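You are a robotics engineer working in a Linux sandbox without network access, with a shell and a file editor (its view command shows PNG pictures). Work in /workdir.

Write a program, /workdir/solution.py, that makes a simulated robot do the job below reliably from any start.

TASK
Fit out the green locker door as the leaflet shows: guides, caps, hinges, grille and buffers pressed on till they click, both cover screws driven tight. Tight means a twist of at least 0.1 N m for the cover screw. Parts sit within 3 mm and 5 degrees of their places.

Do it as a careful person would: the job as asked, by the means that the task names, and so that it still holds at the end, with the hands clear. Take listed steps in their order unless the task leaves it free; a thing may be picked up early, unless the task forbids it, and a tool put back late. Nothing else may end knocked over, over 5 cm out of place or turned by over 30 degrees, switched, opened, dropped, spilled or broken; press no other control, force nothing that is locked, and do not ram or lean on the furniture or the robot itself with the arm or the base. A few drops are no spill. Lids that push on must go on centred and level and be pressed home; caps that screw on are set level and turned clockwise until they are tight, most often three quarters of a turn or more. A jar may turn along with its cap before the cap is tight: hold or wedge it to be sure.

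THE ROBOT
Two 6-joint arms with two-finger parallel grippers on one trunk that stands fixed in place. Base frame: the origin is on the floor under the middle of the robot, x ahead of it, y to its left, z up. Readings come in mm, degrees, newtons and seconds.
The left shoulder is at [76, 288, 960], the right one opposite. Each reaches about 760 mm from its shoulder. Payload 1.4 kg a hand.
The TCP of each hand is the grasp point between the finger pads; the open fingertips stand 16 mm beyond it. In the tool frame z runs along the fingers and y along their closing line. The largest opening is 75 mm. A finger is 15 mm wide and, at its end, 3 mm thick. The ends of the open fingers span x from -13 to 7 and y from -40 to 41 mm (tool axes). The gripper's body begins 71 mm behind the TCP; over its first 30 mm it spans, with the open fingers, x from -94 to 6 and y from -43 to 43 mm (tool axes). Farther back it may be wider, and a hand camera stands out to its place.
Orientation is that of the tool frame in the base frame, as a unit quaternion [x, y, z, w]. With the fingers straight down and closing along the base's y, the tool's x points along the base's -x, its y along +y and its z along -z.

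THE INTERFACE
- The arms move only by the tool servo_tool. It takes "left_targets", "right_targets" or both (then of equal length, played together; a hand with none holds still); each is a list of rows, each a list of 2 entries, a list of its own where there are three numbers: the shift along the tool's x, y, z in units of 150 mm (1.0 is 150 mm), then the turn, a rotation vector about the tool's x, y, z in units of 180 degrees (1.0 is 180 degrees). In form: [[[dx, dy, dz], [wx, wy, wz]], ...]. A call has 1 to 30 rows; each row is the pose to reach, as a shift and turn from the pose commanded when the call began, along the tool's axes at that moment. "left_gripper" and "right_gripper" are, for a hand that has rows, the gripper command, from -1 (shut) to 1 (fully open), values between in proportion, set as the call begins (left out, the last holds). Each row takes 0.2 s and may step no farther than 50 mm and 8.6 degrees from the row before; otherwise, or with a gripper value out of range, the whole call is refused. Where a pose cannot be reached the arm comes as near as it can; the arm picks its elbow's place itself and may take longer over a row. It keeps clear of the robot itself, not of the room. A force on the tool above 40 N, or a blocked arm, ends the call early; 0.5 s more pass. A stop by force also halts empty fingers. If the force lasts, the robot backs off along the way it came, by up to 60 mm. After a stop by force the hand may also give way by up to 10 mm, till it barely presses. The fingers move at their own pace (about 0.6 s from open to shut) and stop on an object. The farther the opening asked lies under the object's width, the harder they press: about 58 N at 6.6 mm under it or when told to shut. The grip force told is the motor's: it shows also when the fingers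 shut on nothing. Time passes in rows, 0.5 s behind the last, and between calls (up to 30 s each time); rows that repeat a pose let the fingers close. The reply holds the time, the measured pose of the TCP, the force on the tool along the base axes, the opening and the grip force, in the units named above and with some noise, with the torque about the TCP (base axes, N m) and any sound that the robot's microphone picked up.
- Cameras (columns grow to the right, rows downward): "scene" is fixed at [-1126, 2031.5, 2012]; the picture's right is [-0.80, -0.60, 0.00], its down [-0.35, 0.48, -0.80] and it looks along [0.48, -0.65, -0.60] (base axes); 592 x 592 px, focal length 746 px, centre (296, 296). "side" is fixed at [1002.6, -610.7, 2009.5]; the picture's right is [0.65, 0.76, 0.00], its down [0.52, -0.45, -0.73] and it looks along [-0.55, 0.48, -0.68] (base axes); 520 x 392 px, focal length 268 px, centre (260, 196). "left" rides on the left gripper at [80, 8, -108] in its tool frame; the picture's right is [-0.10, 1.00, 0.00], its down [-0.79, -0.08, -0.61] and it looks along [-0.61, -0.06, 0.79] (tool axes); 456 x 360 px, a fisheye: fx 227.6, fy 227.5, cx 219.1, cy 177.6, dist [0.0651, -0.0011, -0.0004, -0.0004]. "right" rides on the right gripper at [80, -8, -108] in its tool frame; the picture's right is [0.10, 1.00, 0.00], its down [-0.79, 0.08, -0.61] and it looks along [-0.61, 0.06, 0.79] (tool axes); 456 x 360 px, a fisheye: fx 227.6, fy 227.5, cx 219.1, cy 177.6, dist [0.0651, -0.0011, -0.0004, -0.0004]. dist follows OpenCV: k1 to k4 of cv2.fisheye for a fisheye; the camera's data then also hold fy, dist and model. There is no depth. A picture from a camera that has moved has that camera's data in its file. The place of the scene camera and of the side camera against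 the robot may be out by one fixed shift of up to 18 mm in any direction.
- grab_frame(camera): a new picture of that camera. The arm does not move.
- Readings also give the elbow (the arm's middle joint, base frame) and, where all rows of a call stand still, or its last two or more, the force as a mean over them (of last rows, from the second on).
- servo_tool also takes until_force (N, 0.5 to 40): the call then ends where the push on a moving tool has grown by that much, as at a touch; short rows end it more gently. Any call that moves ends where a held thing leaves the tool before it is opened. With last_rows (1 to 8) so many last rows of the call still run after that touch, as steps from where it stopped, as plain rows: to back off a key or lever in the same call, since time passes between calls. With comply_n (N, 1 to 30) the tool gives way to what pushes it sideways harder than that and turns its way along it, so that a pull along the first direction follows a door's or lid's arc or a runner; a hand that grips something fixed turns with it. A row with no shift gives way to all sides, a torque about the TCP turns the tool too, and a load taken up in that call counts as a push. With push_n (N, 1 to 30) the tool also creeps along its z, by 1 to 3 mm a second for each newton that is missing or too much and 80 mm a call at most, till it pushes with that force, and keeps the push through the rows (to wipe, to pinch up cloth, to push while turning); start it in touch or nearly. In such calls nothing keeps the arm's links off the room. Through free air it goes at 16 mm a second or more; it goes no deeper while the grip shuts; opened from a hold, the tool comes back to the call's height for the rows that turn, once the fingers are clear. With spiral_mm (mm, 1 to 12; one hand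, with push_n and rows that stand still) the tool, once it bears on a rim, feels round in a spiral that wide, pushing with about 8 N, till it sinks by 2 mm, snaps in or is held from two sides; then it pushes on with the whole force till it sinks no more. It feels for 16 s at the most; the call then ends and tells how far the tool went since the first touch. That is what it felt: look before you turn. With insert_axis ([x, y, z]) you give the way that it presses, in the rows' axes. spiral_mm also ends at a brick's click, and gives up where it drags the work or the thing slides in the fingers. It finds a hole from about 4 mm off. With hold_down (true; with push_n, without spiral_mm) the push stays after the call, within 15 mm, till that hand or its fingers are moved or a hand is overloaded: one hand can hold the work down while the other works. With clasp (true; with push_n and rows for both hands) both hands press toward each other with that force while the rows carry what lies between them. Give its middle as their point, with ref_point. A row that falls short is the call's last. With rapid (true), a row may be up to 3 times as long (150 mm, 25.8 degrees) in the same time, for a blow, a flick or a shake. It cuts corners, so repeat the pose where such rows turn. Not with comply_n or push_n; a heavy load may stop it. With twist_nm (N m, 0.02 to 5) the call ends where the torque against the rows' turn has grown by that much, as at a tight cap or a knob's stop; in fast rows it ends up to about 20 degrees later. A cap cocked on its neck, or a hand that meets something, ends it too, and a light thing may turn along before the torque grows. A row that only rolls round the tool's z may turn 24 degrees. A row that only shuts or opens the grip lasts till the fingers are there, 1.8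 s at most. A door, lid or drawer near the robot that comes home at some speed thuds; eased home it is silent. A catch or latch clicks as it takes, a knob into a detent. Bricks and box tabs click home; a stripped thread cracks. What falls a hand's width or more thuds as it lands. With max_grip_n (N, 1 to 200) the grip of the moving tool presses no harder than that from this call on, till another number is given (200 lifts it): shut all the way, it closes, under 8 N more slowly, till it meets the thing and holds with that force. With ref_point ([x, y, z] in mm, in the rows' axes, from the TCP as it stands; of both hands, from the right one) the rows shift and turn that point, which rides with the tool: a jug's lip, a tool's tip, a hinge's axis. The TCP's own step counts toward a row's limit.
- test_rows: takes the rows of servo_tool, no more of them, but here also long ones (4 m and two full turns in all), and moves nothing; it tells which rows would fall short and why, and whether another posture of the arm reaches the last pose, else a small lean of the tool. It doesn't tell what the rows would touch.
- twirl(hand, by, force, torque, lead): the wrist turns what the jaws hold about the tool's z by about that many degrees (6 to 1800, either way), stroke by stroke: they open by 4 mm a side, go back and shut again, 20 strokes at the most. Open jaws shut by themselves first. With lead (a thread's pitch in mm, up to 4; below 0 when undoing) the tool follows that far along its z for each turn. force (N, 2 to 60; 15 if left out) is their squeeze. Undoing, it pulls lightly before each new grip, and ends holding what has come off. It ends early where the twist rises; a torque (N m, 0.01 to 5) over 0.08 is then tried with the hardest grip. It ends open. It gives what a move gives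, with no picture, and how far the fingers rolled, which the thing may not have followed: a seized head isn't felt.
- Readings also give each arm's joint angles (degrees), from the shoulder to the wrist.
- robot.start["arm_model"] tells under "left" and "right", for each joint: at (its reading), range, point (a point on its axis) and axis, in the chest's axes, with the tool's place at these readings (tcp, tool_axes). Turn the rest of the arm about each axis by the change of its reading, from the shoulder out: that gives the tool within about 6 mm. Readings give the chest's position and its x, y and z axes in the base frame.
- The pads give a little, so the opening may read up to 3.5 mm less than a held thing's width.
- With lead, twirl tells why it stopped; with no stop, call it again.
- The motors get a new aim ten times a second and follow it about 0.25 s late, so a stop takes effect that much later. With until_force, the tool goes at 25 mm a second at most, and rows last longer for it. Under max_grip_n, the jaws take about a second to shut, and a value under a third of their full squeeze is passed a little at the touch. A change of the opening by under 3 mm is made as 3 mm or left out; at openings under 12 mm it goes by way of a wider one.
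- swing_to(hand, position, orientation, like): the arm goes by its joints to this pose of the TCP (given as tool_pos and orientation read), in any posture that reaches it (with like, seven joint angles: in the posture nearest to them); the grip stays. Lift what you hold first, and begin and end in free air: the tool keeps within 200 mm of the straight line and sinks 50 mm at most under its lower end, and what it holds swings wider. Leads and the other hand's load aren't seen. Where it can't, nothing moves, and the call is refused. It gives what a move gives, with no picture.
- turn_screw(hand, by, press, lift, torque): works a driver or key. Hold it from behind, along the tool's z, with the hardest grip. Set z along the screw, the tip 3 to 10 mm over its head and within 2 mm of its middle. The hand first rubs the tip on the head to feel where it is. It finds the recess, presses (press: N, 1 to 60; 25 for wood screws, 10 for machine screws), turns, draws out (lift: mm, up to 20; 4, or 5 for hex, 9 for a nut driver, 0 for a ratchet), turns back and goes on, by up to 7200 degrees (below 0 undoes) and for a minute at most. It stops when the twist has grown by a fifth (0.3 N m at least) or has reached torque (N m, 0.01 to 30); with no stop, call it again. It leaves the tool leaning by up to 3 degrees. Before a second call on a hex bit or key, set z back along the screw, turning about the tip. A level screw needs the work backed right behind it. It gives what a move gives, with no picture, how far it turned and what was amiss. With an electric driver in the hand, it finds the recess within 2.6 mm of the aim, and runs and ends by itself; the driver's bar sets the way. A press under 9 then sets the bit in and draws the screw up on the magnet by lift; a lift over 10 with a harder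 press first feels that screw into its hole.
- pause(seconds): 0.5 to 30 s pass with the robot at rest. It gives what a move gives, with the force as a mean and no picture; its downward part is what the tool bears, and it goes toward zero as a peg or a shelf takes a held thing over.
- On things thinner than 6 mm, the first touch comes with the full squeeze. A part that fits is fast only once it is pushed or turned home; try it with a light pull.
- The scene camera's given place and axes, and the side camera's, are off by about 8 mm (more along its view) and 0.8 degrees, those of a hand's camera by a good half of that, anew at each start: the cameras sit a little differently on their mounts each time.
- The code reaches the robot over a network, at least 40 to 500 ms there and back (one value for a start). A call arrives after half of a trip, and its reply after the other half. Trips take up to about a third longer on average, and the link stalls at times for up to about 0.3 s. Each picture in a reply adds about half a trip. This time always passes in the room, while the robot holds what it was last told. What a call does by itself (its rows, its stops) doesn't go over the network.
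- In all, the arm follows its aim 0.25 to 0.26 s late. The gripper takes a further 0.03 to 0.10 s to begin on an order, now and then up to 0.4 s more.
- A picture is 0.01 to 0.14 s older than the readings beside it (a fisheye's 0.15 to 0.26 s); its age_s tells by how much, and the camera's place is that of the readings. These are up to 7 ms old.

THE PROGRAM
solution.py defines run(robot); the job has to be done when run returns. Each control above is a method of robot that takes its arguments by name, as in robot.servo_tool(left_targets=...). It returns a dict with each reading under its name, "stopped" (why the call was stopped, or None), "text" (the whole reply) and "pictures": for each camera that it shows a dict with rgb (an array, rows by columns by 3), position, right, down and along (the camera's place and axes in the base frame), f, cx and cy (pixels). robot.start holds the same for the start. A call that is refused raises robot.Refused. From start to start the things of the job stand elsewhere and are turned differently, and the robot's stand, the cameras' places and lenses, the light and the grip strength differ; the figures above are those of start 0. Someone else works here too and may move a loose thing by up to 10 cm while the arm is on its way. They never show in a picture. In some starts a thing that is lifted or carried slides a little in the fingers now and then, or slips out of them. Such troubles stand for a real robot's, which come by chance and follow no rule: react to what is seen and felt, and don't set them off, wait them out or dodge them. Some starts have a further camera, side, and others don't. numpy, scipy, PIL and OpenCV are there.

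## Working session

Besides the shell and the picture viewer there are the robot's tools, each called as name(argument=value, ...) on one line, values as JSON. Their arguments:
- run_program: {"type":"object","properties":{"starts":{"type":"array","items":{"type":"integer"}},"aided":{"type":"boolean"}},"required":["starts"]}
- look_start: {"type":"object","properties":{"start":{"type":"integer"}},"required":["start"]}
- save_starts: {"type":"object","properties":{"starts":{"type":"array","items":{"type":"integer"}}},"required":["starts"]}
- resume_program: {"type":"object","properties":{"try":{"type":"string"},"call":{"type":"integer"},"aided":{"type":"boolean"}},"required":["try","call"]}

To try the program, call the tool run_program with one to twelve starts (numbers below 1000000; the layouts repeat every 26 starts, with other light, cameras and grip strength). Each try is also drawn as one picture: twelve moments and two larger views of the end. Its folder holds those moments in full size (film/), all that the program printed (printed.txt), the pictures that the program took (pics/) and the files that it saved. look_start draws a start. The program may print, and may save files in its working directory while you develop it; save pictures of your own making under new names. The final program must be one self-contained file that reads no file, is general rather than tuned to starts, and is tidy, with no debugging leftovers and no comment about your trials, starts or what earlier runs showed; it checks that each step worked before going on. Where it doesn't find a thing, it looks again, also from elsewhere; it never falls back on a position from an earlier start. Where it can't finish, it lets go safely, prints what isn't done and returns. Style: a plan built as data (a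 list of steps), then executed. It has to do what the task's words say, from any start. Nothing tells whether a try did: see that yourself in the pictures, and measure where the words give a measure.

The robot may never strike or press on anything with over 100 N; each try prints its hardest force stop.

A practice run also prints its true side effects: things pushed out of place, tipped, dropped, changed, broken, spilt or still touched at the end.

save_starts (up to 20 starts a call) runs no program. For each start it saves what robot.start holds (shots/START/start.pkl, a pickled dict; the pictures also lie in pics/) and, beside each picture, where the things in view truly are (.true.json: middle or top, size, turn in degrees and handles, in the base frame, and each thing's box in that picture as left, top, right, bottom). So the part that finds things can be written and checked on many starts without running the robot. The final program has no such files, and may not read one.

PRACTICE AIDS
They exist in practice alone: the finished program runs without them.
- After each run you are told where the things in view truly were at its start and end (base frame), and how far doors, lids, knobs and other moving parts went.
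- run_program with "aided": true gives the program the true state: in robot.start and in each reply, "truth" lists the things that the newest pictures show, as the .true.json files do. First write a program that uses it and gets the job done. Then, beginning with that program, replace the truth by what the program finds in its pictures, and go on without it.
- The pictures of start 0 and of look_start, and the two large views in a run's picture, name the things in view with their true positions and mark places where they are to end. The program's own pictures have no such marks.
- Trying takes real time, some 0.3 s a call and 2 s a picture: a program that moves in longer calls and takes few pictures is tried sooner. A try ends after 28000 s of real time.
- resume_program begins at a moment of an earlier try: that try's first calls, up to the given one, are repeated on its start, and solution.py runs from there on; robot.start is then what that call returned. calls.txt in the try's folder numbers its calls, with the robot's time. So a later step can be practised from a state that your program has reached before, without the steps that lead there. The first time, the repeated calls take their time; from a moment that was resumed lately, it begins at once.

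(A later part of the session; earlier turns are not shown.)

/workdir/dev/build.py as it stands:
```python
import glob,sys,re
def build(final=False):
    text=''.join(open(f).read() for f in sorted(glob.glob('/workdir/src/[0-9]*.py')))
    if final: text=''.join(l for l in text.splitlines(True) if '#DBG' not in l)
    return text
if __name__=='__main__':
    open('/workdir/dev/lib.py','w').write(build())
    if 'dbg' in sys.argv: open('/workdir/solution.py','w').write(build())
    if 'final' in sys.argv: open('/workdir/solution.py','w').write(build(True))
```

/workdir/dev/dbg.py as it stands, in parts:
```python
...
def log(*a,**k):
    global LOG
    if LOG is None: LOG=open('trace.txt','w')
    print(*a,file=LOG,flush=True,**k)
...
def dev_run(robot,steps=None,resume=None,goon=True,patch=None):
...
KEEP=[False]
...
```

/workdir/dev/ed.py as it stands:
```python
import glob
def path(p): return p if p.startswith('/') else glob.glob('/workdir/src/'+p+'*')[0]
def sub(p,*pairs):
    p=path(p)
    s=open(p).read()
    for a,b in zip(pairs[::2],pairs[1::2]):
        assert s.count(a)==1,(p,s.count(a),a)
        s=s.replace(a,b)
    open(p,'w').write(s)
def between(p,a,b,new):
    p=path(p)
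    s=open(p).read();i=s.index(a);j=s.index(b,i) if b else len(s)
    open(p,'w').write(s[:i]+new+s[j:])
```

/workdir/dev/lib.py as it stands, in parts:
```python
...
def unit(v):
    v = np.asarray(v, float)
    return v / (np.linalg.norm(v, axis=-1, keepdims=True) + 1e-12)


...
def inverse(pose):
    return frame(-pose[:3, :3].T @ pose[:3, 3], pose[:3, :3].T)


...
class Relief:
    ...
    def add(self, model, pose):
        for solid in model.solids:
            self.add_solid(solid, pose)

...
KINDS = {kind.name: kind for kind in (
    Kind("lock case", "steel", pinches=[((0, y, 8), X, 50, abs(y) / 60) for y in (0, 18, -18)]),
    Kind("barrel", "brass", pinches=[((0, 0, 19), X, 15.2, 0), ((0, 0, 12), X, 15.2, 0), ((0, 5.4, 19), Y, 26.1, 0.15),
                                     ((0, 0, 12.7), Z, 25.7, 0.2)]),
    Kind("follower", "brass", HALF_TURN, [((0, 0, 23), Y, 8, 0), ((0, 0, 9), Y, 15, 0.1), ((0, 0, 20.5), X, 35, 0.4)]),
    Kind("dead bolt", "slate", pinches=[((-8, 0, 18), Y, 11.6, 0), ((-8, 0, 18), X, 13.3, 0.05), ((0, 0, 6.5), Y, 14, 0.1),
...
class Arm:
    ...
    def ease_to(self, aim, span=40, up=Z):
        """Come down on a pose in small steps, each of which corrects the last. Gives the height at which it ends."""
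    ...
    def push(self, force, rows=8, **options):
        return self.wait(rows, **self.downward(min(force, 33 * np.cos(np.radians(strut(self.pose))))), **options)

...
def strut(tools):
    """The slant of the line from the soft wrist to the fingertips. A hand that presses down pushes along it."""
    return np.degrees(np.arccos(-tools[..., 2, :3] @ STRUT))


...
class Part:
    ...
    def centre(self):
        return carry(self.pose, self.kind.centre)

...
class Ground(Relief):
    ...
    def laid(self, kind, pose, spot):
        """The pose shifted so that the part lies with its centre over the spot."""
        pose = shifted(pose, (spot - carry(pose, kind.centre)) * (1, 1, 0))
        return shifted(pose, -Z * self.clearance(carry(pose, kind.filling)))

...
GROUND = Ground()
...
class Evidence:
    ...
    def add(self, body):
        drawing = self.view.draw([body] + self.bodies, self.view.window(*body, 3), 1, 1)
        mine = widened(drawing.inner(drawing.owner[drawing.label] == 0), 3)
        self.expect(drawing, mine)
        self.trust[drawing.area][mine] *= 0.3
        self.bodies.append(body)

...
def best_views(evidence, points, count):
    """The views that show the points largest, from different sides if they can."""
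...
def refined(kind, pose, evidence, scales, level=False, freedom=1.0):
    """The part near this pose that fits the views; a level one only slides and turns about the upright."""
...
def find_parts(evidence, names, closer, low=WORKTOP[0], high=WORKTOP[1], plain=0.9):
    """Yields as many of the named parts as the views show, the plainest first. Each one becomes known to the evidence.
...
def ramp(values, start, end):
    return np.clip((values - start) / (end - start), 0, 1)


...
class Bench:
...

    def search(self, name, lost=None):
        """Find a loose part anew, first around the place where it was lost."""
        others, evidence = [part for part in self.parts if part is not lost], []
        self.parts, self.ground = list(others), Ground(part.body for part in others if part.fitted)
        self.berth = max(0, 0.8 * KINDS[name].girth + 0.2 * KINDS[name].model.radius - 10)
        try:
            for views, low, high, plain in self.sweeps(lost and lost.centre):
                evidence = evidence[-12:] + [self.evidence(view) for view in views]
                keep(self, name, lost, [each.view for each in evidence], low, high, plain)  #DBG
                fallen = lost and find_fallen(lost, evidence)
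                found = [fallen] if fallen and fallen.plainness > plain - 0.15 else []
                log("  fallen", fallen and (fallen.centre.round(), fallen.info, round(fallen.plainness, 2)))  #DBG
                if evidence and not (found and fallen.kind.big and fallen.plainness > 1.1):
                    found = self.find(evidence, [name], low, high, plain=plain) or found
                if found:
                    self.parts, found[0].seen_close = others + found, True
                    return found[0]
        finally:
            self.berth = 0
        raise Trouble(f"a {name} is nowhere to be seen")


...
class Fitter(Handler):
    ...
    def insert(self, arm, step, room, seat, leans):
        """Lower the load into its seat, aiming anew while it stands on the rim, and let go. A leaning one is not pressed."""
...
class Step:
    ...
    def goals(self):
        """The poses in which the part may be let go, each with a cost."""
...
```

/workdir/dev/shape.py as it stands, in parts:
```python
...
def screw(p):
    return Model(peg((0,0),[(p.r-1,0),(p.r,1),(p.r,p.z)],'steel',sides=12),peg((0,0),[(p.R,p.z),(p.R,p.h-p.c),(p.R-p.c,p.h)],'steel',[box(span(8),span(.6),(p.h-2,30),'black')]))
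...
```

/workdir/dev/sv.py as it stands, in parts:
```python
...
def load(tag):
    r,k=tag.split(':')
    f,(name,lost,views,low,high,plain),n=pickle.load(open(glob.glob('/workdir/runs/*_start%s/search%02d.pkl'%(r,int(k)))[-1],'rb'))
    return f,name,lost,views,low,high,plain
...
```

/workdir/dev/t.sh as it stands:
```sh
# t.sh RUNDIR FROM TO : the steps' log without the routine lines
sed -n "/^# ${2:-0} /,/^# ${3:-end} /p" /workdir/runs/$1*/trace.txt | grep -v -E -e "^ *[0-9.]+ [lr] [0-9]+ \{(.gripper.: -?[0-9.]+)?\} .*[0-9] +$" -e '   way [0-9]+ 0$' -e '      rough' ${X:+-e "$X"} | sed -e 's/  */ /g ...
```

```bash
cd /workdir; cat src/50_arm.py; grep -n -B14 -A3 "did not meet" runs/049_start208/trace.txt | cut -c1-190 | head -40
```

```text
# ---------------------------------------------------------------- the arms

FRICTION = np.array([0.04, 0.25, 0.08, 0.45, 0.38, 0.5])
BACKLASH = np.array([0.16, 0.05, 0.03, 0.04, 0.08, 0.08])
STICKINESS = np.array([0.3, 0.6, 0.3, 2.5, 2.5, 0.8])
STIFFNESS = np.array([76, 76, 76, 3, 3, 3.0])
BEARING = (0.15, 0.3, 0.45, 0.6, 0.72, 0.84, 0.93, 1, 1, 1, 1, 0.75, 0.5, 0.25, 0, 0, 0)
JOINT_SCATTER = np.array([0.1, 0.05, 0.05, 0.08, 0.12, 0.12])
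POSE_SCATTER = np.diag([0.4, 0.4, 0.4, 0.1, 0.1, 0.1]) ** 2
ERROR_SPREADS = np.r_[1, 1.5, 1.5, 3, 2, 2.5, 2, 2, 3, 0.5, 0.7, 0.4, 15, 15, 15, 0.6, 1, 2, 0.04, 0.1, 0.3, 1, [0.4] * 6]
WIDEST = 75.0
TOUCH = 13.0
STRUT = unit((44, 0, 240))
LEVEL = np.array([1, 1, 0, 0, 0, 1])


class Trouble(Exception):
    """The job cannot go on."""


class Mishap(Trouble):
    """A move did not go as it should, and may be tried again."""


class Arm:
    """An arm with its hand. It learns from the hand's pictures where it truly stands in the kit's frame."""

    def __init__(self, robot, hand):
        self.robot, self.hand = robot, hand
        self.base = np.eye(4)
        self.errors, self.doubt = np.zeros(len(ERROR_SPREADS)), np.diag(ERROR_SPREADS ** 2)
        self.sightings = []
        self.drag, self.slack, self.residue = np.zeros(6), np.zeros(6), np.zeros(6)
        self.joints = joint_angles(hand, robot.start)
        self.read(robot.start)
        picture = robot.start["pictures"][hand]
        self.lens = Lens(picture)
        self.mount = inverse(self.read_pose) @ camera_pose(picture)
        self.cast = np.array([0, -0.06, 4.8], np.float32)
        self.load, self.parked, self.clicked = None, False, False

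    def read(self, reply):
        self.reply = reply
        self.gap = reply[f"{self.hand}_finger_gap"]
        self.force = np.array(reply[f"{self.hand}_contact_force"])
        self.read_pose = frame(reply[f"{self.hand}_tool_pos"],
                               Rotation.from_quat(reply[f"{self.hand}_orientation"]).as_matrix())
        joints = joint_angles(self.hand, reply)
        tool, points, axes = forward(self.hand, joints)
        slopes = jacobian(tool, points, axes)[:3]
        joints += slopes.T @ np.linalg.solve(slopes @ slopes.T + 0.5 * np.eye(3), self.read_pose[:3, 3] - tool[:3, 3])
        self.slack = np.clip(self.slack - (joints - self.joints), -BACKLASH, BACKLASH)
        self.residue = self.residue * np.exp(-np.abs(joints - self.joints).max() / 60)
        self.joints = joints

    def predict(self, joints, slack):
        """The true pose of the hand at these joint readings, and its slopes by the errors of the arm."""
        zero, mount, base, sag, play = np.split(self.errors, (6, 12, 18, 22))
        torques = gravity_torques(*forward(self.hand, joints))
        tool, points, axes = forward(self.hand, joints + zero + np.r_[0, sag, 0] * torques + (1 + play) * slack)
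        stand = nudged(self.base, base, carry(self.base, shoulder(self.hand)))
        pose = stand @ tool @ frame(mount[:3], mount[3:])
        slopes = jacobian(pose, carry(stand, points), axes @ stand[:3, :3].T)
        return pose, np.c_[slopes, lever(np.zeros(3), pose[:3, :3]), lever(pose[:3, 3] - carry(stand, shoulder(self.hand))),
                           (slopes * torques)[:, 1:5], slopes * slack]

    @property
    def pose(self):
        return nudged(self.predict(self.joints, self.slack)[0], self.residue)

    def uncertainty(self):
        slopes = self.predict(self.joints, self.slack)[1]
        return slopes @ self.doubt @ slopes.T + scatter(slopes)

    def learn(self, pose, information):
        """Take in a pose of the hand that a picture gave, with what the picture alone says about it."""
        slopes = self.predict(self.joints, self.slack)[1]
        weight = np.linalg.inv(np.eye(6) + information @ scatter(slopes)) @ information
        pull = np.linalg.solve(self.uncertainty(), offset(pose, self.pose))
        measured = nudged(pose, np.linalg.solve(information + 1e-2 * np.eye(6), pull))
        self.sightings = self.sightings[:16] + self.sightings[16:][-30:] + [(self.joints, self.slack, measured, weight)]
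        for _ in range(3 if len(self.sightings) < 4 else 1):
            total, push = np.diag(ERROR_SPREADS ** -2.0), -self.errors / ERROR_SPREADS ** 2
            for joints, slack, seen, trust in self.sightings:
                expected, slopes = self.predict(joints, slack)
                miss = offset(seen, expected)
                trust = trust / (1 + miss @ trust @ miss / 40 * (len(self.sightings) >= 4))
                total, push = total + slopes.T @ trust @ slopes, push + slopes.T @ trust @ miss
            self.doubt = np.linalg.inv(total)
            self.errors = self.errors + self.doubt @ push
        expected, slopes = self.predict(self.joints, self.slack)
        loose = JOINT_SCATTER ** 2 * (slopes[:, :6].T @ np.linalg.solve(scatter(slopes), offset(pose, expected)))
        self.slack = np.clip(self.slack + loose, -BACKLASH, BACKLASH)
        self.residue = offset(pose, self.predict(self.joints, self.slack)[0])

    def forget(self, joints):
        self.sightings = [sighting for sighting in self.sightings if sighting[0] is not joints]

    def outward(self, spot):
        """The level way from the arm's upright axis to a spot."""
        return (spot - carry(self.base, shoulder(self.hand) + 60 * X) - self.errors[12:15]) * (1, 1, 0)

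    def reach(self, poses):
        """Joint readings for these true poses, roughly, and how far inside the arm's range they lie."""
        zero, mount, base, sag, _ = np.split(self.errors, (6, 12, 18, 22))
        stand = nudged(self.base, base, carry(self.base, shoulder(self.hand)))
        return solve(self.hand, inverse(stand) @ poses @ inverse(frame(mount[:3], mount[3:])),
                     zero + np.r_[0, sag, 0] * [0, 13, 6.5, 0.5, 0, 0])

    def joints_for(self, pose):
        """The joint readings that bring the hand from where it is to this true pose."""
        aim = pose
        for _ in range(2):
            joints = self.reach(aim)[0]
            aim = nudged(aim, offset(pose, nudged(self.predict(joints, self.slack)[0], self.residue)))
        joints = self.reach(aim)[0]
        slack = np.clip(self.slack - (joints - self.joints) * 2, -BACKLASH, BACKLASH)
        return joints - (slack - self.slack) * (1 + self.errors[22:])

    def call(self, rows, opening=None, **options):
        """Move through these poses, given from the present one. False if a push or a twist was stopped."""
        if opening is not None:
            options[f"{self.hand}_gripper"] = float(np.clip(2 * opening / WIDEST - 1, -1, 1))
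        rows = [[(row[:3, 3] / 150).tolist(), (rotvec(row) / 180).tolist()] for row in rows]
        try:
            self.read(self.robot.servo_tool(**{f"{self.hand}_targets": rows}, **options))
        except self.robot.Refused as refusal:
            raise Mishap(str(refusal)) from refusal
        trace(self, rows, options)  #DBG
        self.parked, self.clicked = False, self.clicked or "snap" in self.reply["text"].partition("heard:")[2]
        if self.reply["stopped"] and not options.keys() & {"twist_nm", "push_n"}:
            raise Mishap(self.reply["stopped"])
        return not self.reply["stopped"]

    def follow(self, path, still=1, **options):
        """Go through these joint readings, one to a row, leading each joint by its friction."""
        for first in range(0, len(path), 24):
            aim, last, rows = forward(self.hand, self.joints + FRICTION * self.drag)[0], self.joints, [np.eye(4)]
            for joints in path[first:first + 24]:
                self.drag, last = np.clip(self.drag + (joints - last) / 0.08, -1, 1), joints
                rows.append(inverse(aim) @ forward(self.hand, joints + FRICTION * self.drag)[0])
            steps = [blend(a, b, k / n) for a, b in itertools.pairwise(rows)
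                     for n in [rows_between(a, b, 49, 8.4)] for k in range(1, n + 1)]
            steps += steps[-1:] * still * (first + 24 >= len(path))
            if not self.call(steps[:30], **options):
                return False
        return True

    def glide(self, pose, speed=60, **options):
        """Go along a straight line to a true pose, at about this many mm a second."""
        start = self.pose
        shares = eased(rows_between(start, pose, speed / 5, min(5, speed / 15)))
        return self.follow([self.joints_for(blend(start, pose, share)) for share in shares], **options)

    def rise(self, shift):
        """Get clear of what was touched. The arm's springs may take up much of the first move."""
        goal = shifted(self.pose, shift)
        for _ in range(3):
            if offset(goal, self.pose)[2] > 6:
                self.glide(goal, 40, still=3)

    def swing(self, *stops, **options):
        """Go by the joints through these readings."""
        path = []
        for start, end in itertools.pairwise((self.joints, *stops)):
            poses = [forward(self.hand, joints)[0] for joints in np.linspace(start, end, 9)]
            rows = max(rows_between(a, b, 38 / 8, 6.5 / 8) for a, b in itertools.pairwise(poses))
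            path += [start + (end - start) * share for share in eased(rows)]
        return self.follow(path, **options)

    def creep(self, aim, shift=(0, 0, 0), span=40):
        """Take one small step: on by this shift, and part of the way to the aim that the last step missed.

        The sticky wrist joints are spared, unless a miss in heading matters for a load of this span."""
        weights = np.r_[1, 1, 1, 0.7, 0.7, np.radians(span)]
        slopes = self.predict(self.joints, self.slack)[1][:, :6] * weights[:, None]
        step = 0.7 * np.linalg.solve(slopes.T @ slopes + np.diag(STICKINESS ** 2), slopes.T @ (weights * offset(aim, self.pose)))
        step += self.reach(shifted(aim, shift))[0] - self.reach(aim)[0]
        step -= (np.clip(self.slack - 2 * step, -BACKLASH, BACKLASH) - self.slack) * (1 + self.errors[22:])
        step[2] = max(step[2], min(0, ELBOW_STRAIGHT + LEAST_BEND - 1 - self.joints[2]))
        self.drag = np.clip(self.drag + step / FRICTION, -1, 1)
        row = inverse(forward(self.hand, self.joints)[0]) @ forward(self.hand, self.joints + step)[0]
        count = rows_between(np.eye(4), row, 6, 3)
        self.call([blend(np.eye(4), row, (k + 1) / count) for k in range(count)])

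    def ease_to(self, aim, span=40, up=Z):
        """Come down on a pose in small steps, each of which corrects the last. Gives the height at which it ends."""
        height = offset(self.pose, aim)[:3] @ up
        for above, below in itertools.pairwise(np.linspace(height, 0, int(abs(height) / 1.6) + 2)):
            if self.force[2] < TOUCH:
                self.creep(shifted(aim, above * up), (below - above) * up, span)
        for _ in range(3):
            if self.force[2] < TOUCH and np.linalg.norm(offset(self.pose, aim)[:3] * (1, 1, 0.6)) > 0.9:
                self.creep(aim, span=span)
        log("   eased", offset(self.pose, aim), "TOUCH" * int(self.force[2] >= TOUCH))  #DBG
        return offset(self.pose, aim)[2]

    def wait(self, rows=1, **options):
        return self.call([np.eye(4)] * rows, **options)

    def downward(self, force):
        """The options that make a move press straight down with this force."""
        return {"push_n": float(force), "insert_axis": (-self.pose[2, :3]).tolist()}

    def push(self, force, rows=8, **options):
        return self.wait(rows, **self.downward(min(force, 33 * np.cos(np.radians(strut(self.pose))))), **options)

    def bear(self, force, point):
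        """Press straight down at a point of the tool's frame, and let up again.

        Each joint's spring is wound up by its own share of the load, so that the soft wrist neither gives way nor slides."""
        tool, points, axes = forward(self.hand, self.joints)
        wound = -force * jacobian(tool @ frame(point), points, axes)[2] / STIFFNESS
        with contextlib.suppress(Mishap):
            self.call([inverse(tool) @ forward(self.hand, self.joints + share * wound)[0] for share in BEARING])

    def wipe(self, goal):
        """Slide the hand to a pose while it presses lightly, asking for more till the soft wrist has truly followed."""
        start, asked, gain = self.pose, np.zeros(6), 1.0
        for _ in range(9 + rows_between(start, goal, 7, 90)):
            before, step = self.pose, offset(goal, self.pose) * LEVEL
            if within(step, 0.8, 1.5) or step[:2] @ offset(goal, start)[:2] < 0:
                break
            step[:2] *= min(gain, 7 / (np.linalg.norm(step[:2]) + 1e-6))
            self.glide(nudged(before, step), 10, still=2, **self.downward(2))
            followed = offset(self.pose, before)[:2] @ step[:2] > 0.4 * step[:2] @ step[:2]
            asked, gain = asked + step, 1.0 if followed else 1.7 * gain
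        log("   wiped", offset(goal, start), offset(self.pose, start), asked)  #DBG
        excess = (asked - offset(self.pose, start)) * LEVEL
        if not within(excess, 4, 4):
            self.glide(nudged(self.pose, -0.6 * excess), 25, **self.downward(2))


def strut(tools):
    """The slant of the line from the soft wrist to the fingertips. A hand that presses down pushes along it."""
    return np.degrees(np.arccos(-tools[..., 2, :3] @ STRUT))


def scatter(slopes):
    return POSE_SCATTER + slopes[:, :6] * JOINT_SCATTER ** 2 @ slopes[:, :6].T


def rows_between(a, b, shift, turn):
    step = offset(b, a)
    return max(1, int(np.ceil(max(np.linalg.norm(step[:3]) / shift, np.linalg.norm(step[3:]) / turn))))


def eased(rows):
    """Shares of a way, row by row, with no step longer than one of so many even ones; it starts and ends softly."""
    steps = np.r_[[0.5] * (rows > 2), np.ones(rows - (rows > 1)), [0.5, 0.15] if rows > 1 else []]
    return np.cumsum(steps) / steps.sum()


def camera_pose(picture):
    return squared(frame(picture["position"], np.array([picture["right"], picture["down"], picture["along"]]).T))
1294-1430.4 r 1 {} [-55.2  68.2  54.5] F [ 9.9  6.8 -1.2] Mz -0.01 gap 22.4 0.1  
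1295-   eased [-0.1  0.2 -0.5 -0.1  0.1  0.7] 
1296-1431.8 r 3 {'gripper': -1.0} [-54.7  68.   54.8] F [9.2 6.6 0.9] Mz -0.02 gap 9.2 58.3  
1297-1433.7 r 26 {'twist_nm': 0.17} [-55.   69.2  54.7] F [8.1 6.9 2.1] Mz -0.23 gap 9.2 58.3 stopped in row 4 (right hand): the torque grew by the amount asked; the commanded pose is now th
1298-1435.2 r 3 {'gripper': -0.41} [-57.3  67.5  54. ] F [7.1 5.6 2.2] Mz -0.05 gap 22.4 0.1  
1299-  stroke 2190.0 1 [-2.2 -0.6 -0.9 -0.6  0.7  3.6]
1300-1437.3 r 7 {} [-54.3  69.5  54.7] F [ 8.4  5.3 -1.1] Mz -0.07 gap 22.4 0.1  
1301-1438.2 r 1 {} [-54.6  69.   54.2] F [10.1  6.5 -0.9] Mz -0.04 gap 22.4 0.1  
1302-1439.0 r 1 {} [-53.1  69.8  56.5] F [ 0.1  1.4 -1.1] Mz 0.01 gap 22.4 0.0  
1303-1439.9 r 1 {} [-56.   67.8  54.5] F [9.2 5.7 0.1] Mz 0.03 gap 22.4 0.3  
1304-1440.9 r 1 {} [-54.2  69.1  57. ] F [-5.9 -3.4 -0.1] Mz 0.03 gap 22.4 0.1  
1305-   eased [0.8 1.  2.  0.6 0.  0.5] 
1306-1442.4 r 3 {'gripper': -1.0} [-54.7  68.1  57.7] F [0.7 1.2 0.8] Mz 0.02 gap 0.0 41.1  
1307-1443.8 r 3 {'gripper': -0.41} [-56.2  67.3  56.3] F [5.2 2.8 1.7] Mz 0.04 gap 21.9 0.1  
1308:  MISHAP the fingers did not meet what they were shut on
1309-1446.1 r 8 {} [-57.6  66.1  75.5] F [ 7.2  5.  -1.4] Mz -0.01 gap 21.9 0.0  
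1310-1447.7 r 4 {'gripper': -0.41} [-54.4  68.8  70.4] F [-1.8 -0.9  1.6] Mz 0.06 gap 21.9 0.1  
1311-   look [-0.1 -0.6 -0.1 -0.  -0.  -0. ] ok 0.77
```

```bash
cd /workdir/dev; cat > e60.py <<'EOF'
from ed import sub, between
sub('70', '''    def search(self, name, lost=None):
        """Find a loose part anew, first around the place where it was lost."""
        others, evidence = [part for part in self.parts if part is not lost], []
''', '''    def take_stock(self, views, *area):
        """Find those loose parts anew that are no longer where they were."""
        loose = [part for part in self.parts if part.kind.tumbles and not part.fitted]
        evidence, gone = [self.evidence(view, *loose) for view in views], []
        for part in loose:
            near = best_views(evidence, part.centre[None], 3)
            if near and refined(part.kind, part.pose, near, (2, 1), part.level, 0.3).sharpness < 0.4:
                gone.append(part)
            else:
                for each in evidence:
                    each.add(part.body)
        log("  gone", [(part.kind.name, part.centre.round()) for part in gone])  #DBG
        for found in find_parts(evidence, [part.kind.name for part in gone], lambda _: [], *area):
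            part = min((part for part in gone if part.kind is found.kind), key=lambda part: np.linalg.norm(part.centre - found.centre))
            part.pose, part.level = found.pose, found.level
            gone.remove(part)

    def search(self, name, lost=None):
        """Find a loose part anew, first around the place where it was lost."""
        others, evidence = [part for part in self.parts if part is not lost], []
''')
sub('70', '''                evidence = evidence[-12:] + [self.evidence(view) for view in views]
''', '''                views = [each.view for each in evidence[-12:]] + views
                if evidence:
                    self.take_stock(views, low, high)
                evidence = [self.evidence(view) for view in views]
''')
EOF
PYTHONPATH=. python e60.py && python build.py && cat > ../solution.py <<'EOF'
import sys; sys.path.insert(0,'/workdir/dev')
import lib,dbg
def run(robot):
    dbg.KEEP[0]=True
    dbg.dev_run(robot,steps=[12],resume='/workdir/runs/049_start231/state12.pkl')
EOF
grep -n "^# " ../runs/049_start231/trace.txt | cut -c1-100; X='look|eased|height|^    [a-z ]* \[|way|size|reachable|push_n' W=150 sh t.sh 049_start231 12 13 | head -70
```

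```text
177:# surveyed 21 real 345 cpu 91 ['354508', '186108']
178:# 0 gather far parts call 69 real 345 cpu 91 ['354508', '186116']
281:# 1 fit lock case call 136 real 427 cpu 109 ['354508', '219168']
364:# 2 fit follower call 188 real 476 cpu 116 ['354508', '191520']
406:# 3 fit barrel call 213 real 499 cpu 119 ['354508', '221160']
486:# 4 fit dead bolt call 258 real 543 cpu 123 ['354508', '222108']
580:# 5 fit rod guide call 315 real 605 cpu 130 ['354508', '191520']
661:# 6 fit rod guide call 369 real 673 cpu 145 ['354508', '235596']
773:# 7 fit latch rod call 443 real 745 cpu 156 ['354508', '191628']
952:# 8 fit latch rod call 550 real 851 cpu 173 ['354508', '215304']
1219:# 9 square follower call 718 real 1004 cpu 194 ['354508', '250596']
1229:# 10 fit lock cover call 722 real 1008 cpu 194 ['354508', '250596']
1324:# 11 fit cover screw call 774 real 1063 cpu 203 ['354508', '250600']
1781:# FAILED a cover screw is nowhere to be seen
1784:# 12 fit cover screw call 980 real 1321 cpu 280 ['441112', '226416']
1864:# 13 drive cover screw call 1032 real 1367 cpu 285 ['441112', '239276']
2148:# FAILED a cover screw is nowhere to be seen
2151:# 14 drive cover screw call 1161 real 1512 cpu 343 ['441112', '214068']
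2367:# 15 fit grille call 1335 real 1750 cpu 347 ['441112', '214068']
2513:# 16 fit hinge call 1426 real 1836 cpu 365 ['441112', '214424']
2610:# 17 fit hinge call 1478 real 1915 cpu 392 ['441112', '244844']
2657:# 18 fit stiffener call 1510 real 1944 cpu 394 ['441112', '244844']
2734:# 19 fit push cap call 1560 real 1993 cpu 401 ['441112', '250856']
2787:# 20 fit push cap call 1592 real 2032 cpu 409 ['441112', '264268']
3103:# 21 fit buffer call 1792 real 2259 cpu 427 ['441112', '267396']
3203:# 22 fit buffer call 1853 real 2322 cpu 447 ['441112', '275084']
3288:# end real 2368 cpu 455 ['441112', '275092']

# 12 fit cover screw call 980 real 1321 cpu 280 [441112, 226416]
 fetch 4.3 [-134.5 -284.5 4.5] r p0 pad3 pitch0 sl0
 recheck True 14/0.72/0.81 [0.3 -0. -0. -0.3 0. 1.7] 7/0.44/0.42 p90
 deliver None [-122.1 -326.7 2.8]
 inhand False 12/0.90/0.72 [-0.7 -0.7 -0.1 -0.5 0.4 0.2] 11/1.06/0.62 [-0.5 0.2 4.9 19.8 -10.9 0.9] p91
 fetch 2.0 [-127.6 -336.5 4.6] r p0 pad4 pitch54 sl0
 recheck True 7/-0.06/0.81 [0.4 0.2 -0. 0. 0. 0.1] 3/-0.19/0.45 p92
 deliver 0 [-55. -68. 28.4]
 inhand False 4/1.27/0.75 [0.6 -1.1 0.2 -0.4 -0.1 -0.3] 6/0.68/0.83 [3.1 -5.5 1.3 -14.7 -8.3 -0.4] p93
 inspect True False 12/1.12/1.07 [0.2 0. 0. 0. 0.1 0. ] 13/1.05/1.11 [0.9 -0.2 4.4 1.3 -1.5 0. ] p94
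# 13 drive cover screw call 1032 real 1367 cpu 285 [441112, 239276]
```

```bash
cd /workdir/dev; X='look|eased|height|way|size|reachable|push_n' W=130 sh t.sh 049_start231 11 12 | head -50
```

```text
# 11 fit cover screw call 774 real 1063 cpu 203 [354508, 250600]
 fetch 4.0 [-224.1 -295.7 -7.4] r p0 pad3 pitch0 sl0
 recheck True 22/0.73/1.27 [0.3 -0.2 -0. 0. 0. -0.1] 13/0.63/0.88 p80
 deliver None [-150.1 -330.7 2.8]
 inhand False 9/0.66/0.61 [-0.3 0.1 0.1 0.3 0.2 0.2] 10/0.85/0.77 [-3. -4.9 -8.5 -31.7 18. -0.1] p81
 fetch 2.0 [-155.4 -340.5 4.6] r p0 pad4 pitch54 sl0
 recheck True 9/0.15/0.89 [0.1 0.7 0. 0.1 0.1 0.6] 4/0.12/0.41 p82
 deliver 0 [-55. 68. 28.4]
 inhand False 6/1.38/1.04 [0.1 -0.1 0.3 -0. 0. 0. ] 6/0.58/0.99 [-9.7 5.4 2.9 20.8 35.7 -0.3] p83
 inhand False 9/1.58/1.57 [0.1 -0. 0.2 -0.1 -0.1 0. ] 9/0.92/1.29 [-9.1 5. 3.3 19.3 33.8 -0.1] p84
 inhand False 7/1.30/1.30 [0. 0. 0.2 -0. 0. 0.3] 9/0.65/1.40 [-9.2 5.6 2.5 20.1 33.6 0.1] p85
 inhand False 8/1.50/1.39 [0. -0.1 0.1 -0.1 -0.1 -0.1] 9/0.91/1.36 [-9.1 5.2 2.9 19.1 32.8 -0.2] p86
 inhand True 9/1.39/1.62 [0.1 0. 0.2 0. 0.1 0.1] 12/0.79/1.87 [-9. 5.3 3.3 19.4 32.8 -0.2] p87
 MISHAP the cover screw sits badly in the fingers
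 deliver None None
 any place 2.7
 inhand False 5/1.05/0.39 [0.2 -0.2 0.2 -0.2 -3. -0.1] 6/0.74/0.45 [0.4 -0.1 11.4 -0.1 -42.2 0.1] p88
 fetch 2.0 [-92.5 -331.9 4.7] r p0 pad4 pitch54 sl0
 recheck False 3/0.26/0.22 [-0.7 0.4 -0.1 -0. -0. -0.3] 3/0.45/0.21 p89
 MISHAP the cover screw does not lie as it did
 fallen (array([-92., -332., 5.]), 16/0.42/0.25, (0.17))
 cover screw [-93. -333. 4.] True 23/0.35/0.49 t79 26/0.61/0.40 t113 24/0.52/0.38 t79
 cover screw [-93. -324. 5.] True 41/0.67/0.82 t79 41/0.67/0.82 t79 40/0.43/0.86 t99
 cover screw [-79. -329. 5.] True 24/0.25/0.56 t79 24/0.25/0.61 t102 23/0.43/0.40 t76
 cover screw [-79. -354. 5.] True 37/0.54/0.48 t79 35/0.56/0.45 t97 34/0.57/0.42 t88
 cover screw [-89. -326. 5.] True 34/0.53/0.40 t79 36/0.43/0.47 t95 31/0.48/0.39 t84
 fallen (array([-91., -332., 6.]), 27/0.36/0.29, (0.26))
 cover screw [-79. -354. 5.] True 37/0.54/0.48 t79 35/0.56/0.45 t97 34/0.57/0.42 t88
 cover screw [-79. -339. 5.] False 34/0.39/0.52 t109 34/0.39/0.52 t109 32/0.39/0.47 t79
 cover screw [-86. -361. 5.] True 62/0.83/0.71 t79 66/0.91/0.84 t93 61/0.96/0.69 t80
 cover screw [-78. -354. 5.] True 45/0.55/0.61 t79 43/0.50/0.60 t97 35/0.45/0.44 t84
 fallen (array([-92., -333., 7.]), 34/0.42/0.33, (0.32))
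 cover screw [-86. -362. 5.] True 64/0.90/0.68 t79 68/0.91/0.78 t91 63/0.95/0.66 t85
 cover screw [-94. -357. 5.] True 61/0.85/0.68 t79 61/0.92/0.64 t88 59/0.88/0.60 t89
 cover screw [-85. -362. 5.] True 63/0.90/0.66 t79 69/0.92/0.80 t91 63/0.99/0.63 t85
 fallen (array([-92., -332., 8.]), 10/-0.23/0.30, (0.16))
 cover screw [-80. -343. 6.] True 15/-0.02/0.47 t88 15/-0.02/0.47 t88 13/-0.16/0.47 t98
 cover screw [-80. -343. 5.] True 13/-0.00/0.36 t79 13/-0.04/0.38 t130 10/-0.14/0.35 t46
 cover screw [-90. -320. 5.] True 25/0.61/0.55 t79 23/0.58/0.49 t99 23/0.37/0.53 t81
 cover screw [-81. -360. 7.] False 23/0.02/0.66 t122 23/0.02/0.66 t122 17/0.07/0.45 t56
 cover screw [-93. -356. 5.] True 22/0.55/0.52 t79 24/0.70/0.47 t102 22/0.52/0.47 t79
 cover screw [-81. -350. 5.] True 16/-0.20/0.53 t79 17/-0.05/0.49 t105 13/0.12/0.33 t83
 cover screw [-80. -337. 5.] True 11/-0.03/0.34 t79 12/-0.04/0.40 t90 11/-0.10/0.38 t93
 cover screw [-93. -341. 5.] True 17/0.10/0.52 t79 17/0.10/0.52 t79 15/0.20/0.47 t89
 cover screw [-77. -337. 13.] False 29/0.26/0.52 t121 29/0.26/0.52 t121 25/0.23/0.44 t64
 cover screw [-89. -323. 4.] True 33/0.69/0.40 t79 33/0.69/0.40 t79 29/0.52/0.38 t112
 cover screw [-92. -324. 5.] True 46/0.72/0.60 t79 46/0.72/0.60 t79 42/0.83/0.51 t109
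# FAILED a cover screw is nowhere to be seen
# 12 fit cover screw call 980 real 1321 cpu 280 [441112, 226416]
```

```bash
cd /workdir/dev; cat > e61.py <<'EOF'
from ed import sub, between
sub('66', '''        self.ends.costs += np.array([cost for _, cost in goals])[self.ends.places] + (2.5 if pressed else 0.4) * (strut(self.ends.tools) / 45) ** 2
''', '''        self.ends.costs += np.array([cost for _, cost in goals])[self.ends.places]
        self.ends.costs += (2.5 if pressed else 0.4) * (strut(self.ends.tools) / 45) ** 2
        if kind.faint:
            rays = unit((self.ends.tools @ arms[0].mount)[:, :3, 3] - goals[0][0][:3, 3])
            self.ends.costs += 2.5 * ramp(np.degrees(np.arccos(rays[:, 2])), 28, 12)
''')
sub('66', '''    """The cheapest ways to bring a part from any hold to one of its goals, with put-downs on the way where they help."""
''', '''    """The cheapest ways to bring a part from any hold to one of its goals, with put-downs on the way where they help.

    A screw is best put in with the camera looking across it, not along it."""
''')
sub('76', '''            arm.ease_to(tools[0])
            screw.sure = False
''', '''            if arm.ease_to(tools[0]) > 1:
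                arm.push(1.5, 4)
            screw.sure = False
''')
sub('74', '''        tool = pose @ inverse(arm.load.pose)
        sink = min(''', '''        tool = self.attempt = pose @ inverse(arm.load.pose)
        sink = min(''')
EOF
PYTHONPATH=. python e61.py && python build.py && cat > ../solution.py <<'EOF'
import sys; sys.path.insert(0,'/workdir/dev')
import lib,dbg,numpy as np
def patch(f):
    k=lib.KINDS['cover screw'];rest=[r for r,s in k.rests if abs(r[2,2])<.5][0]
    lost=lib.Part(k,lib.GROUND.laid(k,rest,np.array([-92.5,-331.9,0])));lost.sure=False
    try: p=f.search('cover screw',lost);dbg.log('FOUND',p.centre)
    except lib.Trouble as e: dbg.log('NOT',e)
    return 11
def run(robot):
    dbg.KEEP[0]=True
    dbg.dev_run(robot,steps=[11,12,13,14],resume='/workdir/runs/049_start231/state12.pkl',patch=patch)
EOF
grep -n "def unit" -A4 ../src/10_geometry.py
```

```text
27:def unit(v):
28-    v = np.asarray(v, float)
29-    return v / (np.linalg.norm(v, axis=-1, keepdims=True) + 1e-12)
30-
31-
```

resume_program(try="049_start231", call=980)

```text
start 231: the program ran to its end; ended at 2943 s after 508 calls; force stops 0; side effects: none; picture: runs/050_start231/film.png
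truly, at the start (base frame, mm): lock case middle [410.0, 195.0, 757.0], turned -40.0 degrees; latch follower middle [525.0, 208.0, 766.0], turned -10.0 degrees; profile barrel middle [568.0, 202.0, 765.0], turned -22.0 degrees; dead bolt middle [606.0, 143.0, 764.0], turned 51.0 degrees; flat latch rod middle [590.0, 275.0, 766.0], turned 0.0 degrees; flat latch rod middle [590.0, 325.0, 766.0], turned 0.0 degrees; green lock cover middle [490.0, -405.0, 768.0], turned 0.0 degrees; door stiffener middle [423.0, -70.0, 760.0], turned -90.0 degrees; rod guide middle [462.0, 292.0, 760.0], turned -54.0 degrees; door buffer middle [751.0, -377.0, 747.0], turned 49.0 degrees; clip-on hinge middle [503.0, -315.0, 765.0], turned -90.0 degrees; rod guide middle [547.0, 128.0, 760.0], turned -156.0 degrees; push cap middle [743.0, -245.0, 748.0], turned -110.0 degrees; door buffer middle [621.0, -313.0, 759.0], turned 99.0 degrees; clip-on hinge middle [567.0, -346.0, 765.0], turned 0.0 degrees; cover screw middle [358.0, -366.0, 744.0], turned 111.0 degrees
truly, at the end (base frame, mm): lock case middle [530.0, -70.0, 760.0], turned -90.0 degrees; flat latch rod middle [545.0, -156.0, 771.0], turned -90.0 degrees; flat latch rod middle [515.0, 15.0, 771.0], turned 90.0 degrees; green lock cover middle [529.0, -70.0, 772.0], turned 90.0 degrees; door stiffener middle [423.0, -70.0, 760.0], turned -90.0 degrees; rod guide middle [515.0, 65.0, 768.0], turned 90.0 degrees; push cap middle [476.0, 141.0, 761.0], turned 82.0 degrees; door buffer middle [406.0, -468.0, 759.0], turned -52.0 degrees; clip-on hinge middle [505.0, -410.0, 765.0], turned -94.0 degrees; rod guide middle [545.0, -205.0, 768.0], turned 89.0 degrees; push cap middle [412.0, 112.0, 761.0], turned -80.0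 degrees; door buffer middle [621.0, -313.0, 759.0], turned 99.0 degrees; clip-on hinge middle [567.0, -346.0, 765.0], turned 0.0 degrees; cover screw middle [530.0, -2.0, 783.0], turned 92.0 degrees; vent grille middle [650.0, -405.0, 760.0], turned 0.0 degrees; amber screwdriver middle [568.0, -472.0, 772.0], turned 0.0 degrees
failed: []
```

```bash
cd /workdir/dev; grep -v -E "^ *[0-9.]+ [lr] [0-9]+ |look|way|rough|eased|height|reachable" ../runs/050_start231/trace.txt | cut -c1-150 | sed 's/  */ /g' | grep -v stroke | head -90
```

```text
 keep 1 cover screw
 fallen (array([ -94., -332., 7.]), '22/0.28/0.44', np.float64(0.35))
 cover screw [ -89. -327. 5.] True 22/0.51/0.41 t79 26/0.43/0.51 t107 25/0.56/0.40 t79
 cover screw [ -89. -323. 4.] True 32/0.78/0.45 t79 36/0.83/0.57 t94 28/0.74/0.50 t94
 cover screw [ -89. -323. 4.] True 32/0.78/0.45 t79 36/0.83/0.57 t94 28/0.74/0.50 t94
 cover screw [ -89. -327. 5.] True 22/0.51/0.41 t79 26/0.43/0.51 t107 25/0.56/0.40 t79
 cover screw [ -85. -340. 8.] False 24/0.51/0.41 t71 24/0.51/0.41 t71 23/0.55/0.39 t108
 cover screw [ -92. -333. 9.] False 24/0.64/0.34 t120 24/0.64/0.34 t120 22/0.49/0.35 t58
 cover screw [ -89. -327. 5.] True 22/0.51/0.41 t79 26/0.43/0.51 t107 25/0.56/0.40 t79
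 gone [('hinge', array([ -75., -245., 12.]))]
 hinge [ -74. -339. 12.] True 696/1.46/1.30 t0 696/1.46/1.30 t0 417/1.14/0.55 t177 335/0.93/0.68 t176 296/0.92/0.51 t6
 hinge [ -74. -339. 12.] True 700/1.46/1.31 t0 700/1.46/1.31 t0 415/1.13/0.55 t177 336/0.93/0.67 t176 297/0.92/0.51 t7
 hinge [ -74. -339. 12.] True 696/1.46/1.30 t0 696/1.46/1.30 t0 415/1.13/0.54 t177 335/0.93/0.68 t176 295/0.92/0.50 t6
 hinge [ -74. -339. 12.] True 697/1.46/1.29 t0 697/1.46/1.29 t0 412/1.13/0.54 t177 336/0.93/0.68 t176 296/0.92/0.50 t7
found hinge [ -74. -339. 12.] 700/1.46/1.31 True
 keep 2 cover screw
 fallen (array([ -92., -334., 3.]), '10/-0.05/0.25', np.float64(0.14))
 cover screw [-105. -333. 5.] True 71/0.61/1.31 t79 71/0.61/1.31 t79 43/0.53/0.67 t105
found cover screw [-105. -333. 5.] 71/0.61/1.31 True
FOUND [-104.6 -332.7 4.7]
# 11 fit cover screw call 995 real 756 cpu 29 ['267756', '212712']
 fetch 3.6 [-104.6 -332.7 4.7] r p0 pad4 pitch54 sl0
 recheck False 0/-1.06/0.26 [-0.7 0.9 -0.1 -0.1 -0. -0.4]
 pic 1 call 998
 MISHAP the cover screw does not lie as it did
 keep 3 cover screw
 fallen (array([-105., -332., 5.]), '57/0.40/1.30', np.float64(1.3))
 cover screw [-104. -332. 5.] False 60/0.47/1.40 t88 60/0.47/1.40 t88 35/0.39/0.78 t91
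found cover screw [-104. -332. 5.] 60/0.47/1.40 False
 fetch 4.1 [-104.4 -331.9 5.4] r p0 pad3 pitch8 sl0
 recheck True 13/0.22/1.00 [ 0.5 -0.3 0.1 0.1 -0.4 2.1]
 pic 2 call 1008
 deliver None [ -88.8 -225.6 2.8]
 inhand False 2/-0.31/0.59 [-0.1 -0.3 0.4 1.4 -0.4 0.1] 3/-0.33/0.68 [-0. -0.2 0.6 4.8 -1.5 -0.3]
 pic 3 call 1021
 fetch 2.0 [ -91.4 -236.5 4.6] r p0 pad3 pitch-29 sl0
 recheck True 10/0.14/0.98 [ 1. 0.3 -0. -0.2 -0.5 -2.7]
 pic 4 call 1030
 deliver 0 [-55. 68. 28.4]
 inhand False 7/1.17/0.51 [-0.5 -0.3 -1. -0.6 1.2 0. ] 8/1.21/0.65 [ 0.5 -0.5 -0.5 -1.8 -2.8 0.3]
 pic 5 call 1046
 inspect True False 5/0.82/0.38 [-0.4 -0. -0.6 -0.1 -0.4 0. ] 3/0.60/0.32 [-1.3 0.5 -2.4 0.9 4.1 0. ]
 pic 6 call 1058
# 12 fit cover screw call 1058 real 831 cpu 43 ['267756', '209624']
 fetch 4.3 [-134.5 -284.5 4.5] r p0 pad3 pitch0 sl0
 recheck True 20/0.89/1.24 [-0.1 0.6 -0. -0.4 0. 2.2] 14/0.60/0.99
 pic 7 call 1060
 deliver None [ -88.8 -225.6 2.8]
 inhand False 11/0.84/0.72 [-0.5 -0.5 -0.3 -1.5 0.6 -0. ] 12/0.87/0.95 [ 1.4 0.4 2.9 6.6 -3.2 -3.3]
 pic 8 call 1071
 fetch 2.0 [ -91.7 -236.4 4.6] r p0 pad3 pitch-24 sl0
 recheck True 13/0.66/0.86 [-0.3 -0.6 -0. -0. -0.1 -0.5] 6/-0.03/0.59
 pic 9 call 1081
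 deliver 0 [-55. -68. 28.4]
 inhand False 2/0.27/0.34 [ 0.1 -0.2 0.3 -0.3 -0.3 -0. ] 4/0.40/0.52 [-0.4 -0.8 -2.7 0.7 3.7 0.2]
 pic 10 call 1097
 inspect True False 10/1.01/0.86 [ 0.2 0.4 -0.5 -0.5 0.3 0. ] 10/0.96/0.85 [ 0.3 -0.1 -0.4 -3.9 0.2 0. ]
 pic 11 call 1110
# 13 drive cover screw call 1110 real 887 cpu 48 ['267756', '221000']
 heads -1/-0.27/0.05 0/0.30/-0.08 3/0.72/0.23 6/1.03/0.50
 pic 12 call 1113
 MISHAP the fingers did not meet what they were shut on
 heads 8/1.04/0.83 2/1.00/0.13 1/0.69/0.06 0/0.30/0.05
 pic 13 call 1304
 MISHAP the fingers did not meet what they were shut on
 heads 11/1.07/1.10 5/0.96/0.32 2/0.66/0.20 1/0.37/0.13
 pic 14 call 1329
 heads 6/1.10/0.59 1/0.87/0.03 1/0.39/0.11 0/-0.05/0.12
 pic 15 call 1355
# 14 drive cover screw call 1355 real 1240 cpu 54 ['267756', '221044']
 heads 0/0.06/0.18 3/0.63/0.30 7/1.03/0.57 11/1.21/0.92
 pic 16 call 1358
 heads 13/0.97/1.23 9/0.85/0.82 6/0.62/0.53 5/0.40/0.56
 pic 17 call 1487
# end real 1473 cpu 58 ['267756', '221084']
```

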